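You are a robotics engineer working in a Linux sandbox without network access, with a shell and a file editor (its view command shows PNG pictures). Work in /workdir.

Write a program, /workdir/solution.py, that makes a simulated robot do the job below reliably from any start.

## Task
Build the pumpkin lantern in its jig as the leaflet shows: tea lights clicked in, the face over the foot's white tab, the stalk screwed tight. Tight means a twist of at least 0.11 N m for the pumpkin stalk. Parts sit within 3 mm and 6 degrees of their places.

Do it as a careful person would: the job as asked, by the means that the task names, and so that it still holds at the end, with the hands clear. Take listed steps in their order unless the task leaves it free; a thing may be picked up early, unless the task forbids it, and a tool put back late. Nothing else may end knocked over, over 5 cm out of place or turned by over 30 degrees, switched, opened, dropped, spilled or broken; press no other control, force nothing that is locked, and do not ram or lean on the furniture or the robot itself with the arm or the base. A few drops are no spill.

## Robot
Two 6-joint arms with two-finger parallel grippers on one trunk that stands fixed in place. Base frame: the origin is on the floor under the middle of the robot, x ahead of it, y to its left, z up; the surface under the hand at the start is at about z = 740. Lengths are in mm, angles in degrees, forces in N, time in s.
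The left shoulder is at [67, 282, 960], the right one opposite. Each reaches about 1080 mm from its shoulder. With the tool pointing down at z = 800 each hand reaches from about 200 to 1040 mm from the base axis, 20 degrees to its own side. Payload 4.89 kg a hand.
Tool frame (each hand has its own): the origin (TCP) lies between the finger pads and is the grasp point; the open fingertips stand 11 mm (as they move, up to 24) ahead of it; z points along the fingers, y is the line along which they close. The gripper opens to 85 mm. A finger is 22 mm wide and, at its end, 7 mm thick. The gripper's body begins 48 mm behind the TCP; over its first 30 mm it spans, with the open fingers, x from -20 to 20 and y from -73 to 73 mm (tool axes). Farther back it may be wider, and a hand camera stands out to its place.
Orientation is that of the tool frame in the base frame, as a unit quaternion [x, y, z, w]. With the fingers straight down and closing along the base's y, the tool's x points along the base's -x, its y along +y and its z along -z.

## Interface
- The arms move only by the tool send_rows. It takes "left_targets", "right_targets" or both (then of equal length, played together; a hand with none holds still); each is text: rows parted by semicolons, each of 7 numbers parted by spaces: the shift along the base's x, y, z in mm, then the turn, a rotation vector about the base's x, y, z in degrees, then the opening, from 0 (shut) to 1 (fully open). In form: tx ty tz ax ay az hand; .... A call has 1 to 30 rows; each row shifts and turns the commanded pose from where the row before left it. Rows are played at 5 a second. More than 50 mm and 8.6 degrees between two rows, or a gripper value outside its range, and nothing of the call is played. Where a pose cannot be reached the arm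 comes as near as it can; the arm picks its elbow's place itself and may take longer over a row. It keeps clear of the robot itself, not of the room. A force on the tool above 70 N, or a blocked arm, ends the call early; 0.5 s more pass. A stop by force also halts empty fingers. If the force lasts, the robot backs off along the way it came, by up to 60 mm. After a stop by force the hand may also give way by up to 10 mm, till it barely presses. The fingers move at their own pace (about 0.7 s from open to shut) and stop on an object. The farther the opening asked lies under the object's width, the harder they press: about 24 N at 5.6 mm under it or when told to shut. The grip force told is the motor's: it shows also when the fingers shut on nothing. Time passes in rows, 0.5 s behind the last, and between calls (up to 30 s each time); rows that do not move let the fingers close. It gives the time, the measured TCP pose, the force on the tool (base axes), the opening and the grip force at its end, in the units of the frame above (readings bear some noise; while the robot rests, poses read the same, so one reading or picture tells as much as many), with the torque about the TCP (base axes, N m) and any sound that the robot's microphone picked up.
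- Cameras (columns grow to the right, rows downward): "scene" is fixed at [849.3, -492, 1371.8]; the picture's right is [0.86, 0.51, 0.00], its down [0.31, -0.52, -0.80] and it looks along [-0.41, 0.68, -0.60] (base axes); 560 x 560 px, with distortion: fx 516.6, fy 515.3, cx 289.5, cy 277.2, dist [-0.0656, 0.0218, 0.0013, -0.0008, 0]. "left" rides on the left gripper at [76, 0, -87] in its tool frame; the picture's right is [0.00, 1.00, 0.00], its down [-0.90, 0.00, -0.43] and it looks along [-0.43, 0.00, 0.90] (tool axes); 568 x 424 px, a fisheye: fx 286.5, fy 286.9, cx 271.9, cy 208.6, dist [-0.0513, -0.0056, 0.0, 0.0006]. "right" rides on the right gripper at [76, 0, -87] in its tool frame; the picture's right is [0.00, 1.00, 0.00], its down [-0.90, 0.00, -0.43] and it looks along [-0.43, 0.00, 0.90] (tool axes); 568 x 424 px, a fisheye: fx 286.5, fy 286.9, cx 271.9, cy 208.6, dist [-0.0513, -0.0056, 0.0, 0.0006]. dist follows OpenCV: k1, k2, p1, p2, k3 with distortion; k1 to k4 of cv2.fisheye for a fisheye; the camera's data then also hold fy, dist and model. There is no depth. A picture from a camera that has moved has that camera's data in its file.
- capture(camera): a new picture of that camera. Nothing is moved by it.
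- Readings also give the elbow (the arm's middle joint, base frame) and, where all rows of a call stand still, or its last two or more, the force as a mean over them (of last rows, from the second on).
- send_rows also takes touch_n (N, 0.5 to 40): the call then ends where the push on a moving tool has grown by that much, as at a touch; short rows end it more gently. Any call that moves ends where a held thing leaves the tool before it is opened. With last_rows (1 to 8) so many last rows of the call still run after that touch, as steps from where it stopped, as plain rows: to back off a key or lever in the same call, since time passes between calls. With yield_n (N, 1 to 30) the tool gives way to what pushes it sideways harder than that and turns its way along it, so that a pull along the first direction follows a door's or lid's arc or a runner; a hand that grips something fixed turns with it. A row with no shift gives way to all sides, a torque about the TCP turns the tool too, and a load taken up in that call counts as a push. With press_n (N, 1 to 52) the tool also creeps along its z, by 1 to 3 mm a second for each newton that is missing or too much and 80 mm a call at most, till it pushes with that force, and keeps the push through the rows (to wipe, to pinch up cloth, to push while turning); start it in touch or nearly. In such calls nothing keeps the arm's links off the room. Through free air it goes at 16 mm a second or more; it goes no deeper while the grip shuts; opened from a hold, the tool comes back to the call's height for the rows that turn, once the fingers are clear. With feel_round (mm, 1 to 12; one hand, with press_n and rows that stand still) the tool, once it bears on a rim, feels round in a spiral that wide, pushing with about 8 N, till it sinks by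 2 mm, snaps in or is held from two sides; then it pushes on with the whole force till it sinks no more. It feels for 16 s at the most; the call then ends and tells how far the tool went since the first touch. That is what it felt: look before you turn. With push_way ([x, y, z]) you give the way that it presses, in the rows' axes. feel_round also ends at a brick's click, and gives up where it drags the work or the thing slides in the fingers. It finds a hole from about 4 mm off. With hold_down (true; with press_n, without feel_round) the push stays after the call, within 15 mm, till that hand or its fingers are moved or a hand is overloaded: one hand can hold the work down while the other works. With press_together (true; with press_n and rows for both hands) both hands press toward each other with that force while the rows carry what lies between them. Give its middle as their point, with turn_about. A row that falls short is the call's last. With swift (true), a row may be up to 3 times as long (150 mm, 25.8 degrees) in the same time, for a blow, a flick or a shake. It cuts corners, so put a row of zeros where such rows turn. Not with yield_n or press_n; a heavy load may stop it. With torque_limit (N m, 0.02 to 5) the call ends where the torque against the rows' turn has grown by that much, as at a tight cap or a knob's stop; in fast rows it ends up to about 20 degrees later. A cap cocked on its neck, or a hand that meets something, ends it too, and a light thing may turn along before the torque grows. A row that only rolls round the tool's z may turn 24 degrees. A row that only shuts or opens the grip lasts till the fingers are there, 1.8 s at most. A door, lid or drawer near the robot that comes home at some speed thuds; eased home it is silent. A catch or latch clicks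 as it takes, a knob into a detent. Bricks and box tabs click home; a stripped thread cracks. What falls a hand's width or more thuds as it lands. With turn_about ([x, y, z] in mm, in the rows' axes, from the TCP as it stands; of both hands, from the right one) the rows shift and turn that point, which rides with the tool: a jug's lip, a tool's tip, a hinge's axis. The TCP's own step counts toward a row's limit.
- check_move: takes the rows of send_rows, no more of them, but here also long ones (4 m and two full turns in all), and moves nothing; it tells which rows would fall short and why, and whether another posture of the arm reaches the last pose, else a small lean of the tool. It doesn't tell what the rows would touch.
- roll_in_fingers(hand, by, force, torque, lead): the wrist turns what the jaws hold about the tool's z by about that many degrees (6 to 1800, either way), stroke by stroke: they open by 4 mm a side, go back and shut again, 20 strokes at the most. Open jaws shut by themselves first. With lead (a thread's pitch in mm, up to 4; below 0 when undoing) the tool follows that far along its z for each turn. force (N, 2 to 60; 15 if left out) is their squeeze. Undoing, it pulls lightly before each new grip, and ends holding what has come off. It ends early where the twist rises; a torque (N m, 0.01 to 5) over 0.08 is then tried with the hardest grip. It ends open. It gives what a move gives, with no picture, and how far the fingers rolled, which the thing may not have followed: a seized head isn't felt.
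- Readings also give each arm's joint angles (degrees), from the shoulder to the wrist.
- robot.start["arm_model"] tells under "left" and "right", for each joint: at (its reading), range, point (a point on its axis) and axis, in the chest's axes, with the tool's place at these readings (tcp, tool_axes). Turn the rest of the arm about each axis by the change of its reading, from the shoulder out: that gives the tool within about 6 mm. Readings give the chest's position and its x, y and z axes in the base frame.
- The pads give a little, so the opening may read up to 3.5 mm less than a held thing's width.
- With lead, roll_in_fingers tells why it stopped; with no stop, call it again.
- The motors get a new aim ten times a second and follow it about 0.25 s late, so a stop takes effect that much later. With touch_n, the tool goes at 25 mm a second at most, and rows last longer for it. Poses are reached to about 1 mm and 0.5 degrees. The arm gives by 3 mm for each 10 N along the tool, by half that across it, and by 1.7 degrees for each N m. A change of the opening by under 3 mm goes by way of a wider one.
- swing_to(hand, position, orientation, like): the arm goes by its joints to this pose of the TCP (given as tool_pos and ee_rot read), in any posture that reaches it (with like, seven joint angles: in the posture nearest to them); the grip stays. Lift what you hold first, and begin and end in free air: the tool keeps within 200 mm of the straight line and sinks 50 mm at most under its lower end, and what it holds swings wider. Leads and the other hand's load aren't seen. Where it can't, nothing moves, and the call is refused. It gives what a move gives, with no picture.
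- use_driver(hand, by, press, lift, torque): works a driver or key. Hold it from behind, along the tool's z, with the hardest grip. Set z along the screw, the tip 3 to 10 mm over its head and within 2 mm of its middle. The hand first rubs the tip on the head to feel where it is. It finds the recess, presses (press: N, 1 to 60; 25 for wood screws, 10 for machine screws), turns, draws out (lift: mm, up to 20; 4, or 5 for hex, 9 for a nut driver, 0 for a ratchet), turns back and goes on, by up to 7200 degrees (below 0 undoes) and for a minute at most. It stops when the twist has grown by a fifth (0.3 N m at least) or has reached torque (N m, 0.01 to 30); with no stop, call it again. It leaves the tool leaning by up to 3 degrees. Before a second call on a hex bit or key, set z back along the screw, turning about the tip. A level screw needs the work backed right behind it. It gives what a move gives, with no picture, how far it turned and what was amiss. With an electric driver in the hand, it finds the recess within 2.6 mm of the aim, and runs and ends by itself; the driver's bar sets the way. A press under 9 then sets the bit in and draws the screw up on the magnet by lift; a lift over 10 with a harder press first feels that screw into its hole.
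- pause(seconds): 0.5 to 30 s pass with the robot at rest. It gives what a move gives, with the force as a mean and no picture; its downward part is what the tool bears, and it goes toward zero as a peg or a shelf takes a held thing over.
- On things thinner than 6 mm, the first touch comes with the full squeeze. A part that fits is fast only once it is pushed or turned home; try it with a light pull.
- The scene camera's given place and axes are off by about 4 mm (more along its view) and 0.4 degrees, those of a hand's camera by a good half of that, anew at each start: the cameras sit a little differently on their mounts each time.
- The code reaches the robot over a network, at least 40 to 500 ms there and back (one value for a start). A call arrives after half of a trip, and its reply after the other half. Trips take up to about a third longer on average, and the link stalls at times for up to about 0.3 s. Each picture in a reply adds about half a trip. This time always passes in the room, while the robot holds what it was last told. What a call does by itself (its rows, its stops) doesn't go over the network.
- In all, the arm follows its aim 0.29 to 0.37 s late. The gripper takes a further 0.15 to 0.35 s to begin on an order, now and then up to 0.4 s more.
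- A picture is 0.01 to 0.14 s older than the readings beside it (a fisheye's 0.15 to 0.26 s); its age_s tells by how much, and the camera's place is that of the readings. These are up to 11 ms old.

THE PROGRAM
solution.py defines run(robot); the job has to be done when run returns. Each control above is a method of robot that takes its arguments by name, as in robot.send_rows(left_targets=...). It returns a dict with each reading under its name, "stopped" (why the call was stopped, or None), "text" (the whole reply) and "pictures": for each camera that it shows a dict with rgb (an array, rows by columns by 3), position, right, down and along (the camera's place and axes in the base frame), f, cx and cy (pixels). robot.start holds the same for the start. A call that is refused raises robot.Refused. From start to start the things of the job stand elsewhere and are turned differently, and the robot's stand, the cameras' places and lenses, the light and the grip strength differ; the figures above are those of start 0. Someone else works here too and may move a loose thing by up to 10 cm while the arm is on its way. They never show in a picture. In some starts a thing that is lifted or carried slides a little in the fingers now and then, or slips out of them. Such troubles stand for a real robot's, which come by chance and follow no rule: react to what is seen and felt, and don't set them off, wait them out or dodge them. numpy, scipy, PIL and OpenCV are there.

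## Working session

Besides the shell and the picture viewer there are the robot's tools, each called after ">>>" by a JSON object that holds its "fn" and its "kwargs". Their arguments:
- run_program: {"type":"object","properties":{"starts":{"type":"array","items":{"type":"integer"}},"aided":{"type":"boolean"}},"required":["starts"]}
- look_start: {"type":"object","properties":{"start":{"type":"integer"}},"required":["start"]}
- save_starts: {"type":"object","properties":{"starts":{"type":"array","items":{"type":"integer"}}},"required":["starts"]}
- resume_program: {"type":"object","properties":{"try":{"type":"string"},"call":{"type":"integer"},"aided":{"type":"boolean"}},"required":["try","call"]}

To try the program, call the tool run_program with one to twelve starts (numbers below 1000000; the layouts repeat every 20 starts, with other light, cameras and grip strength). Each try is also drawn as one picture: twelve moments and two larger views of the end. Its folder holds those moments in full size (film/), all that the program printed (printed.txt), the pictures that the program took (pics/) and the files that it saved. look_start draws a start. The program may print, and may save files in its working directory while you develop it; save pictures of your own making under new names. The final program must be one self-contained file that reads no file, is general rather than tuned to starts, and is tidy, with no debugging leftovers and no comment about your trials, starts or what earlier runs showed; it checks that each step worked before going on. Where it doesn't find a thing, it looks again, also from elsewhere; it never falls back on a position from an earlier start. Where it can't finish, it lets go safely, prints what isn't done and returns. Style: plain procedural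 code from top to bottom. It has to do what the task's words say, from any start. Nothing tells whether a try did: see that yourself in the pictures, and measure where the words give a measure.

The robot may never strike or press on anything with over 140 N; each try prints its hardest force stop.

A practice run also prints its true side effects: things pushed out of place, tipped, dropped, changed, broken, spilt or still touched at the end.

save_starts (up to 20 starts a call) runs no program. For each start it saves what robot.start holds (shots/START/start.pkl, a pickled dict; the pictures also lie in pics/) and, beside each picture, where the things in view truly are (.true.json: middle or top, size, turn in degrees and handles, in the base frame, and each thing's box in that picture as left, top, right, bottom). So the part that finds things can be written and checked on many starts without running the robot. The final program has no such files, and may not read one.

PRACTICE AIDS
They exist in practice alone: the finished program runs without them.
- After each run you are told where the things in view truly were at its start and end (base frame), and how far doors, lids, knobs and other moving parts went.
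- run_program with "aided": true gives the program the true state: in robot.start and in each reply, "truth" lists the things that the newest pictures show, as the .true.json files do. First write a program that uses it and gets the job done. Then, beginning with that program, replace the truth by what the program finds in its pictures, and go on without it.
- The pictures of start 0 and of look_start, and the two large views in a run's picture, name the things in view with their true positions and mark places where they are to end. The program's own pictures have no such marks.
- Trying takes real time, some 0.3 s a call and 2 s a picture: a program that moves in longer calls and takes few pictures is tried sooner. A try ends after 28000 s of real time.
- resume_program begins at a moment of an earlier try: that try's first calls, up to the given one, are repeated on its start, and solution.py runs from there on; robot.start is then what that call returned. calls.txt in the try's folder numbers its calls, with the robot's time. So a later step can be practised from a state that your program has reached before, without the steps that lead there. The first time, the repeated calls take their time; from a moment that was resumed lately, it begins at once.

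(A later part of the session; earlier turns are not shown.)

View /workdir/dev/a.png

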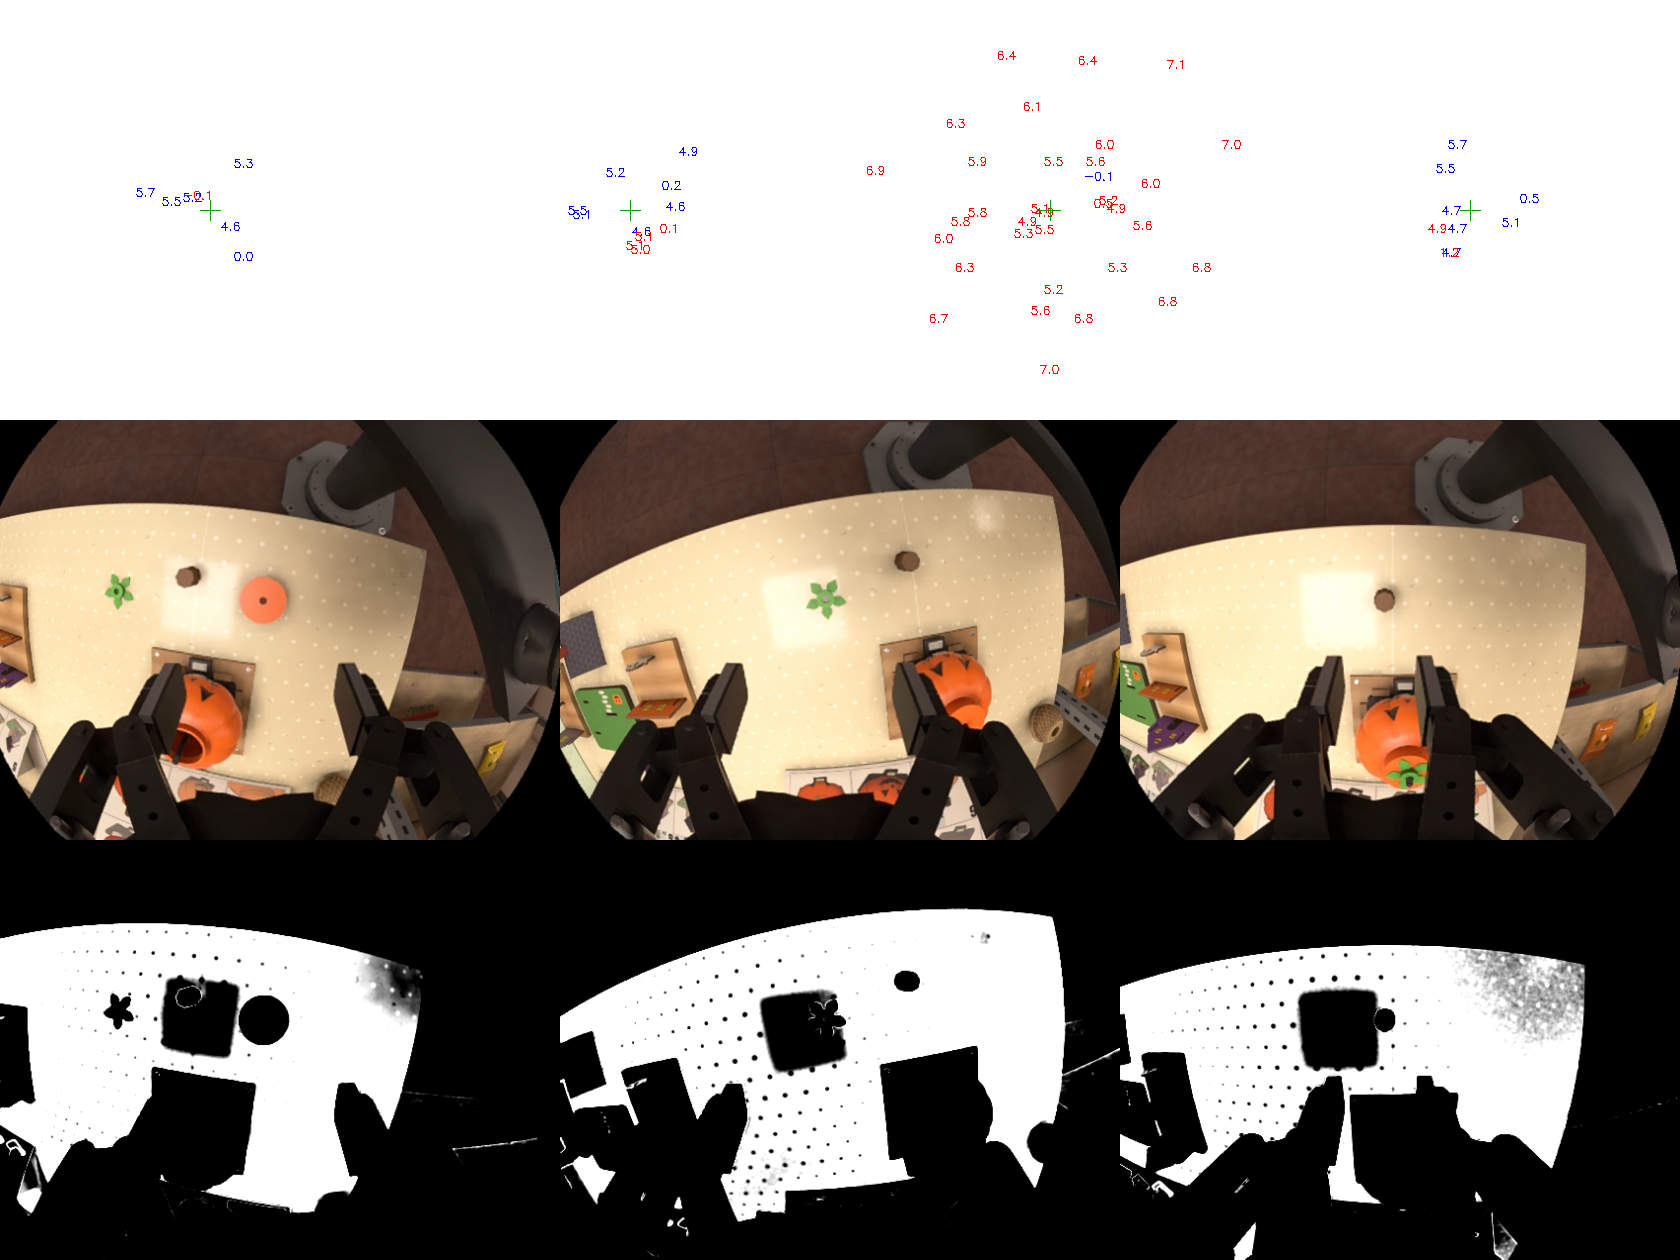

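```bash
cd /workdir; cat build.sh; wc -l src/*; cat src/a_base.py src/b_jig.py
```

```text
cd /workdir; cat src/a_base.py src/b_jig.py src/c_parts.py $(ls src/d_*.py src/e_*.py 2>/dev/null) $( [ -f src/e_steps.py ] || echo src/z_stageA.py) > dev/main.py; cat dev/main.py src/wrap.py > solution.py
  376 src/a_base.py
  139 src/b_jig.py
  169 src/c_parts.py
  197 src/d_handle.py
  176 src/e_steps.py
   39 src/wrap.py
    8 src/z_stageA.py
 1104 total
"""Builds the pumpkin lantern in its jig with the right arm and its hand camera.

Lengths are in mm and angles in degrees. A pose is a 4 x 4 matrix. A part's frame has its
origin in the middle of the part's underside. The frames of the jig and of the foot have
theirs on the table under the post, with the white tab toward -y.
"""
import cv2
import numpy as np
from scipy import ndimage
from scipy.spatial.transform import Rotation

TABLE = 740.0
SURVEY_Z = 1050.0
TRAVEL_Z = 945.0
FULL_OPENING = 85.0
CAMERA_PLACE = np.array([76.0, 0.0, -87.0])
FINGERS_DOWN = np.diag([-1.0, 1.0, -1.0])
UP = np.array([0.0, 0.0, 1.0])

state = {}


# ---------------------------------------------------------------- poses

def turn(x=0.0, y=0.0, z=0.0):
    return cv2.Rodrigues(np.radians([float(x), float(y), float(z)]))[0]


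def turn_vector(rotation):
    return Rotation.from_matrix(rotation).as_rotvec(degrees=True)


def make_pose(position=(0, 0, 0), rotation=np.eye(3)):
    pose = np.eye(4)
    pose[:3, :3], pose[:3, 3] = rotation, position
    return pose


def flat_pose(x, y, yaw=0.0, z=TABLE):
    return make_pose((x, y, z), turn(z=yaw))


def hand_pose(position, yaw, lean=0.0):
    """At yaw 0 the camera is on the hand's -x side; a positive lean raises the camera."""
    return make_pose(position, turn(z=yaw) @ turn(y=lean) @ FINGERS_DOWN)


def shifted(pose, shift):
    return make_pose(pose[:3, 3] + shift, pose[:3, :3])


def at_height(pose, z):
    return shifted(pose, (z - pose[2, 3]) * UP)


def carried(pose, points):
    return np.asarray(points, float) @ pose[:3, :3].T + pose[:3, 3]


def inverse(pose):
    return make_pose(-pose[:3, 3] @ pose[:3, :3], pose[:3, :3].T)


def yaw_of(pose):
    return np.degrees(np.arctan2(-pose[0, 1], pose[1, 1]))


def tilt_of(pose):
    return np.degrees(np.arccos(min(1.0, pose[2, 2])))


def bearing(vector):
    return np.degrees(np.arctan2(vector[1], vector[0]))


def heading(angle):
    angle = np.radians(angle)
    return np.stack([np.cos(angle), np.sin(angle), 0 * angle], -1)


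def wrapped(angle, period=360.0):
    return (angle + period / 2) % period - period / 2


def apart(a, b):
    """The level distance between two poses."""
    return np.linalg.norm(a[:2, 3] - b[:2, 3])


# ---------------------------------------------------------------- the arm

def tool(hand="right"):
    reading = state["reading"]
    return make_pose(reading[hand + "_tool_pos"], Rotation.from_quat(reading[hand + "_ee_rot"]).as_matrix())


def grip_width():
    return state["reading"]["right_gripper_width"]


def fingertip(width):
    """How far the fingertips stand ahead of the TCP at this opening."""
    return np.sqrt(57.0 ** 2 - (width / 2 - 6) ** 2) - 32.7


def shoulder(hand="right"):
    start = state["robot"].start
    return np.add(start["arm_model"][hand]["point"][0], start["chest position"])


def arm_posture(pose):
    """The right arm's base angle, wrist roll and stretch from shoulder to wrist for a tool pose."""
    wrist = pose[:3, 3] - 242 * pose[:3, 2] - shoulder()
    base = bearing(wrist) - np.degrees(np.arcsin(min(1.0, 134 / np.hypot(*wrist[:2]))))
    side = heading(base + 90)
    link = np.cross(side, pose[:3, 2])
    link /= np.linalg.norm(link)
    across = np.cross(pose[:3, 2], link)
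    roll = np.degrees(np.arctan2(np.cross(across, pose[:3, 1]) @ pose[:3, 2], across @ pose[:3, 1]))
    first_wrist = wrist + 100 * link - 134 * side
    return base, roll, np.linalg.norm(first_wrist), first_wrist @ heading(base)


def reachable(pose):
    _, roll, stretch, ahead = arm_posture(pose)
    return abs(roll) < 168 and 160 < stretch < 795 and ahead > 110


def play(rows, hand="right", **options):
    """Sends rows of shift and turn with the present opening. Returns why they stopped, or None."""
    opening = state["opening"] / FULL_OPENING if hand == "right" else 1.0
    for first in range(0, len(rows), 30):
        text = "; ".join(" ".join(f"{value:.3f}" for value in (*row, opening)) for row in rows[first:first + 30])
        state["reading"] = state["robot"].send_rows(**{hand + "_targets": text}, **options)
        state["heard"] += str(state["reading"].get("heard", ""))
        if state["reading"]["stopped"]:
            break
    state["aim"] = tool()[:3, 3]
    return state["reading"]["stopped"]


def rows_between(start, goal, spin=0.0, step=40.0):
    """Rows along the straight line between two poses, turning by spin about the upright."""
    shift = goal[:3, 3] - start[:3, 3]
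    rest = turn_vector(turn(z=-spin) @ goal[:3, :3] @ start[:3, :3].T)
    count = max(1, int(np.ceil(max(np.linalg.norm(shift) / step, np.hypot(abs(spin) + abs(rest[2]), np.hypot(*rest[:2])) / 8))))
    turns = [turn(z=spin * share) @ turn(*rest * share) for share in np.linspace(0, 1, count + 1)]
    return [[*shift / count, *turn_vector(after @ before.T)] for before, after in zip(turns, turns[1:])]


def move(*goals, step=40.0, **options):
    """Moves the right hand through the poses, turning the way round that the wrist allows."""
    start = tool()
    start[:3, 3] += 0.35 * (state["aim"] - start[:3, 3])
    rows = []
    for goal in goals:
        before, after = arm_posture(start), arm_posture(goal)
        spin = (after[0] - after[1]) - (before[0] - before[1])
        spin += wrapped(yaw_of(goal) - yaw_of(start) - spin)
        rows += rows_between(start, goal, spin, step)
        start = goal
    stopped = play(rows + [[0.0] * 6], **options)
    if not stopped:
        state["aim"] = goals[-1][:3, 3]
    return stopped


def settle(goal, within=0.3):
    """Moves to the pose and corrects what the arm is off by."""
    for _ in range(5):
        if move(goal):
            return False
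        if apart(tool(), goal) < within and abs(tool()[2, 3] - goal[2, 3]) < 1:
            break
    return True


def travel(goal, z=TRAVEL_Z):
    """Goes up, across and down to the pose."""
    here = tool()
    route = [at_height(here, max(z, here[2, 3])), at_height(goal, max(z, goal[2, 3])), goal]
    if move(*route):
        raise RuntimeError("the arm was stopped on its way")


def set_opening(width):
    state["opening"] = width
    play([[0.0] * 6] * 2)


def park_left_arm():
    """Draws the left hand back along its arm and lifts it out of the right arm's way."""
    joints = np.array(state["robot"].start["arm_model"]["left"]["point"])
    outward = heading(bearing(joints[6] - joints[5]))
    start = tool("left")
    back = shifted(start, outward * (260 - (start[:3, 3] - shoulder("left")) @ outward))
    back = at_height(back, max(start[2, 3], 1120.0))
    rows = rows_between(start, back) + rows_between(back, at_height(back, 1400.0))
    if play(rows + [[0.0] * 6], hand="left"):
        print("The left arm stopped short of its parking place.")


# ---------------------------------------------------------------- pictures

def make_view(picture):
    view = dict(picture, rgb=picture["rgb"].astype(np.float32))
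    view["pose"] = make_pose(picture["position"], np.transpose([picture["right"], picture["down"], picture["along"]]))
    rows, columns = np.indices(view["rgb"].shape[:2])
    view["valid"] = np.ones(rows.shape, np.uint8)
    if view["model"] == "fisheye":
        view["valid"][np.hypot(columns - view["cx"], rows - view["cy"]) > 285] = 0
    view["valid"][[0, -1]] = view["valid"][:, [0, -1]] = 0
    return view


def hand_view(picture, hand="right"):
    """A hand camera's picture with the calibrated camera pose and the fingers masked out."""
    view = make_view(picture)
    view["tool"] = tool(hand)
    view["pose"][:3, 3] = carried(view["tool"], CAMERA_PLACE)
    view["mounted"] = view["pose"]
    view["pose"] = view["mounted"] @ state["mount"]
    width = state["reading"][hand + "_gripper_width"]
    half, tip = width / 2, fingertip(width)
    pad = [(half - 0.5, tip + 0.5), (half + 8, tip + 0.5), (half + 15, tip - 14), (half + 15, tip - 42), (half - 0.5, tip - 42)]
    link = [(half + 8, tip - 28), (half + 24, tip - 36), (half + 28, tip - 44), (70, -62), (5, -60), (half - 2, tip - 42)]
    for block, depth in ((pad, 12), (link, 14)):
        for side in (-1, 1):
            corners = [(x, side * y, z) for y, z in block for x in (-depth, depth)]
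            pixels = project(view, carried(view["tool"], corners))
            cv2.fillConvexPoly(view["valid"], cv2.convexHull(np.round(pixels).astype(np.int32)), 0)
    view["valid"][368:] = 0
    return view


def look():
    return hand_view(state["robot"].capture(camera="right")["pictures"]["right"])


def look_from(position, yaw):
    """Takes a picture with the camera as near to that position as the arm gets at about that yaw."""
    base = shoulder()
    for inward in range(0, 400, 20):
        for change in (0, 20, -20, 45, -45):
            for sign in (1, -1):
                pose = hand_pose(position + sign * inward * heading(bearing(base - position)), yaw + change, 12.0)
                pose = shifted(pose, -pose[:3, :3] @ CAMERA_PLACE)
                pose[2, 3] = position[2]
                if reachable(pose):
                    travel(pose)
                    play([[0.0] * 6])
                    return look()
    raise RuntimeError("no viewpoint is within reach")


def lens(view, points):
    """The pixels of points that are given in the camera's axes."""
    x, y, z = points[..., 0], points[..., 1], points[..., 2]
    k = view["dist"]
    if view["model"] == "fisheye":
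        radius = np.maximum(np.hypot(x, y), 1e-9)
        angle = np.arctan2(radius, z)
        scale = angle * np.polyval([k[3], k[2], k[1], k[0], 1], angle ** 2) / radius
        u, v = x * scale, y * scale
    else:
        x, y = np.clip(x / np.maximum(z, 1), -2, 2), np.clip(y / np.maximum(z, 1), -2, 2)
        square = x * x + y * y
        scale = np.polyval([k[4], k[1], k[0], 1], square)
        u = x * scale + 2 * k[2] * x * y + k[3] * (square + 2 * x * x)
        v = y * scale + 2 * k[3] * x * y + k[2] * (square + 2 * y * y)
    return np.stack([view["f"] * u + view["cx"], view["fy"] * v + view["cy"]], -1)


def project(view, points):
    return lens(view, carried(inverse(view["pose"]), points))


def sample(image, pixels):
    """The image's values at a two-dimensional array of pixels; zero outside it."""
    return cv2.remap(image, pixels.astype(np.float32), None, cv2.INTER_LINEAR)


def grid(xs, ys, z=0.0):
    x, y = np.meshgrid(xs, ys)
    return np.stack([x, y, np.full(x.shape, z)], -1)


# ---------------------------------------------------------------- fitting outlines to pictures
# An outline has one row a point: its place, its tangent (anticlockwise round the thing, as the
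# camera sees it) and the colour that grows outward across the edge, or zeros for any change.

RED, GREEN, BLUE = np.eye(3)
WHITE = np.ones(3) / np.sqrt(3)
ANY = np.zeros(3)


def line(start, end, colour, spacing=2.0):
    start, end = np.array(start, float), np.array(end, float)
    length = np.linalg.norm(end - start)
    count = max(1, int(length / spacing))
    points = start + np.outer((np.arange(count) + 0.5) / count, end - start)
    return np.hstack([points, np.tile([*(end - start) / length, *colour], (count, 1))])


def arc(radius, z, colour, middle=0.0, span=180.0, centre=(0, 0), spacing=2.0):
    count = max(3, int(np.radians(2 * span) * radius / spacing))
    angles = middle + span * ((2 * np.arange(count) + 1) / count - 1)
    return np.hstack([radius * heading(angles) + [*centre, z], heading(angles + 90), np.tile(colour, (count, 1))])


def flanks(radius, low, high, colour, eye):
    """The two sides of an upright cylinder as seen from the eye."""
    spread = np.degrees(np.arccos(min(1.0, radius / np.hypot(*eye[:2]))))
    right, left = radius * heading(bearing(eye) + spread), radius * heading(bearing(eye) - spread)
    sides = np.vstack([line(right + low * UP, right + high * UP, colour), line(left + high * UP, left + low * UP, colour)])
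    return sides if np.hypot(*eye[:2]) > radius + 0.15 * eye[2] else sides[:0]


def turned_outline(outline, yaw):
    return np.hstack([outline[:, :3] @ turn(z=yaw).T, outline[:, 3:6] @ turn(z=yaw).T, outline[:, 6:]])


def find_edges(view, to_camera, outline, reach):
    """Searches across the outline for edges; gives the pixels, normals, offsets and which were seen."""
    pixels = lens(view, carried(to_camera, outline[:, :3]))
    along = lens(view, carried(to_camera, outline[:, :3] + 0.1 * outline[:, 3:6])) - pixels
    along /= np.linalg.norm(along, axis=1, keepdims=True) + 1e-9
    normals = along[:, ::-1] * [-1, 1]
    steps = np.arange(-reach - 2, reach + 2.1, 0.5)
    across = pixels[:, None] + steps[None, :, None] * normals[:, None]
    strips = sum(sample(view["rgb"], across + side * along[:, None]) for side in (-1, 0, 1)) / 3
    slopes = 2 * ndimage.gaussian_filter1d(strips, 1.5, axis=1, order=1)
    strength = np.where(outline[:, 6:].any(1)[:, None], np.einsum("nsc,nc->ns", slopes, outline[:, 6:]),
                        np.linalg.norm(slopes, axis=2))
    peaks = (strength >= np.roll(strength, 1, 1)) & (strength >= np.roll(strength, -1, 1)) & (abs(steps) <= reach)
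    best = np.argmax(np.where(peaks, strength, 0) / (1 + (steps / reach) ** 2), axis=1).clip(1, len(steps) - 2)
    index = np.arange(len(best))
    before, top, after = strength[index, best - 1], strength[index, best], strength[index, best + 1]
    offsets = steps[best] + 0.25 * (before - after) / np.minimum(before - 2 * top + after, -1e-6)
    in_view = sample(view["valid"], across)[:, abs(steps) <= 2].all(1)
    return pixels, normals, np.where(peaks[index, best] & (top > 2.5), offsets, 1e3), in_view


def fit_outlines(sightings, start, spread, reaches=(5, 3, 2, 2)):
    """Fits numbers so that outlines lie on the pictures' edges.

    A sighting is a view, a function from the eye's place to an outline, and a function from the
    numbers to the outline's pose in the camera's axes. Gives the numbers and the share of the
    points in view that lie on an edge.
    """
    start = np.array(start, float)
    numbers, prior = start.copy(), np.diag(0.3 / np.array(spread, float)) ** 2
    for reach in reaches:
        offsets, slopes = [], []
        for view, outline_from, to_camera in sightings:
            pose = to_camera(numbers)
            outline = outline_from(inverse(pose)[:3, 3])
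            pixels, normals, found, in_view = find_edges(view, pose, outline, reach)
            nudged = [lens(view, carried(to_camera(numbers + nudge), outline[:, :3])) for nudge in 0.01 * np.eye(len(start))]
            offsets.append(found[in_view])
            slopes.append(np.transpose([((other - pixels) * normals).sum(1) / 0.01 for other in nudged])[in_view])
        offsets, slopes = np.concatenate(offsets), np.vstack(slopes)
        change = np.zeros(len(start))
        for scale in np.geomspace(reach, 0.2 * reach, 6):
            weighted = slopes.T / (1 + ((offsets - slopes @ change) / scale) ** 2) ** 2
            change = np.linalg.solve(weighted @ slopes + prior, weighted @ offsets + prior @ (start - numbers))
        numbers += change
    return numbers, np.sum(abs(offsets - slopes @ change) < 0.9) / max(len(offsets), 25)


def sighting(view, outline_from, pose_from):
    """A sighting of a thing whose pose in the base frame follows from the numbers."""
    to_camera = inverse(view["pose"])
    return view, outline_from, lambda numbers: to_camera @ pose_from(numbers)


# ---------------------------------------------------------------- the jig and the foot

SOCKET_X = 24.7
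POST_TOP = 136.0


def board_outline(eye):
    sides = []
    for yaw, (x, y) in zip((0, 90, 180, 270), ((75, 80), (80, 75)) * 2):
        if eye @ heading(yaw) < x - 5:
            sides.append(turned_outline(line((x, 5 - y, 6.5), (x, y - 5, 6.5), BLUE, 4), yaw))
    return np.vstack(sides)


def label_outline(eye):
    corners = np.array([(10.2, -74.2, 18.6), (10.2, -63.8, 18.6), (-10.2, -63.8, 18.6), (-10.2, -74.2, 18.6)])
    return np.vstack([line(0.85 * a + 0.15 * b, 0.15 * a + 0.85 * b, -WHITE, 1.2)
                      for a, b in zip(corners, np.roll(corners, -1, 0))])


def foot_outline(eye):
    edges = [label_outline(eye), flanks(3.3, 70, 120, WHITE, eye)]
    for yaw in (0, 90, 180, 270):
        if eye @ heading(yaw) < 50:
            edges += [turned_outline(line((52.8, y, 13.8), (52.8, y + 22, 13.8), RED), yaw) for y in (-42, 20)]
    return np.vstack(edges)


def covered_foot_outline(eye):
    return np.vstack([label_outline(eye), flanks(3.8, 126, 135, RED, eye),
                      arc(3.4, POST_TOP, RED, bearing(eye) + 180, 60, spacing=0.7)])


def pads_outline(eye):
    """The edges of the fully open finger pads, in the tool frame."""
    half, tip = 42.5, 9.1
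    pad = np.vstack([line((11.7, half + 1, tip), (11.7, half + 6, tip), ANY), line((9.7, half, tip), (-8.3, half, tip), ANY, 3),
                     line((-10.3, half, tip - 4), (-10.3, half, tip - 30), ANY, 4)])
    return np.vstack([pad, pad * [1, -1, 1, 1, -1, 1, 1, 1, 1]])


def jig_pattern(yaw, pitch):
    """The jig from above, in the logarithms of its colours over the cloth's."""
    steps = np.arange(-96, 96.1, pitch)
    x, y, _ = np.moveaxis(grid(steps, steps) @ turn(z=yaw), -1, 0)
    pattern = np.zeros(x.shape + (3,), np.float32)
    pattern[(abs(x) < 77) & (abs(y) < 77)] = -0.2, -0.45, -0.6
    pattern[(abs(x) < 53) & (abs(y) < 53)] = -1.2, -1.15, -1.0
    return cv2.GaussianBlur(pattern, (0, 0), 2.5 / pitch)


def match_jig(view, middle, half, pitch):
    """The best match of the jig's pattern in a square of the table: its score and its pose but for quarter turns."""
    steps = np.arange(-half, half + 0.1, pitch)
    pixels = project(view, grid(middle[0] + steps, middle[1] + steps, TABLE + 12))
    above = np.log(sample(cv2.GaussianBlur(view["rgb"], (0, 0), 0.7), pixels) + 15)
    valid = sample(view["valid"], pixels).astype(np.float32)
    best = 0.0, None
    for yaw in np.arange(0, 90, 1.5 * pitch):
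        pattern = jig_pattern(yaw, pitch)
        scores = cv2.matchTemplate(above, pattern, cv2.TM_CCOEFF_NORMED)
        scores *= cv2.matchTemplate(valid, np.ones(pattern.shape[:2], np.float32), cv2.TM_CCORR) > 0.8 * pattern[..., 0].size
        _, score, _, (column, row) = cv2.minMaxLoc(scores)
        if score > best[0]:
            best = score, flat_pose(middle[0] + steps[column] + 96, middle[1] + steps[row] + 96, yaw)
    return best


def tab_contrast(view, jig):
    """How much lighter the place of the white label is than the black tab on both sides of it."""
    blue = sample(view["rgb"], project(view, carried(jig, grid(np.arange(-20, 20.1), np.arange(-71, -65.0), 18.4))))[..., 2]
    across = np.log(blue.mean(0) + 15)
    return across[16:25].mean() - max(across[:12].min(), across[-12:].min())


def facing(position):
    """The yaw at which the camera is on the robot's side of the hand."""
    return bearing(position - shoulder())


def find_jig():
    """Finds the jig roughly, from the first pictures or else from a scan, and confirms it from above."""
    pictures = state["robot"].start["pictures"]
    views = [make_view(pictures[name]) for name in ("scene", "right", "left") if name in pictures]
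    scan = [np.array([x, y, SURVEY_Z + 30]) for x, y in ((550, 50), (550, -250), (750, -100), (350, -50))]
    for viewpoint in [None] + scan:
        if viewpoint is not None:
            views = [look_from(viewpoint, facing(viewpoint))]
        matches = [match_jig(view, (650, 0), 600, 4) for view in views]
        for score, guess in sorted(matches, key=lambda match: -match[0]):
            if score < 0.65 or np.hypot(*(guess[:3, 3] - shoulder())[:2]) > 950:
                continue
            over = guess[:3, 3] - 50 * heading(facing(guess[:3, 3])) + (SURVEY_Z - TABLE) * UP
            view = look_from(over, facing(over))
            score, jig = match_jig(view, guess[:2, 3], 160, 2)
            if score > 0.75:
                jig = max((jig @ flat_pose(0, 0, yaw, 0) for yaw in (0, 90, 180, 270)), key=lambda pose: tab_contrast(view, pose))
                if tab_contrast(view, jig) > 0.4:
                    return jig, view
    raise RuntimeError("the jig was not found")


def survey(jig):
    """Pictures of the table on both sides of the jig and in front of it, with the hand turned about."""
    views = []
    for x, y, change in ((-150, -110, 0), (-40, -130, 70), (110, -170, -20), (270, -110, 0), (200, 30, -60), (60, 0, -130)):
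        position = carried(jig, (x, y, SURVEY_Z - TABLE))
        views.append(look_from(position, yaw_of(jig) + 90 + change))
    return views


def mount_pose(numbers):
    return make_pose(numbers[:3], turn(*numbers[3:6]))


def calibrate(jig, views):
    """Fits the hand camera's mount together with the poses of the jig and of the foot in it."""
    def board_pose(numbers):
        return flat_pose(*numbers[6:9])

    def foot_pose(numbers):
        return board_pose(numbers) @ flat_pose(*numbers[9:12], z=0)

    def seen(view, outline_from, pose_from):
        return view, outline_from, lambda numbers: inverse(view["mounted"] @ mount_pose(numbers)) @ pose_from(numbers)

    start = [0] * 6 + [*jig[:2, 3], yaw_of(jig), 0, 0, 0]
    sightings = [seen(view, *pair) for view in views for pair in ((board_outline, board_pose), (foot_outline, foot_pose))]
    sightings += [seen(dict(view, valid=np.ones_like(view["valid"])), pads_outline, lambda _, pose=view["tool"]: pose) for view in views]
    numbers, share = fit_outlines(sightings, start, [3] * 3 + [0.5] * 3 + [5, 5, 3, 0.5, 0.5, 0.5], (10, 8, 6, 4, 3, 2, 2))
    if share < 0.6:
        return None
    state["mount"] = mount_pose(numbers)
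    for view in views:
        view["pose"] = view["mounted"] @ state["mount"]
    print("mount", np.round(numbers, 2).tolist(), round(share, 2))  # DEV
    return foot_pose(numbers)
```

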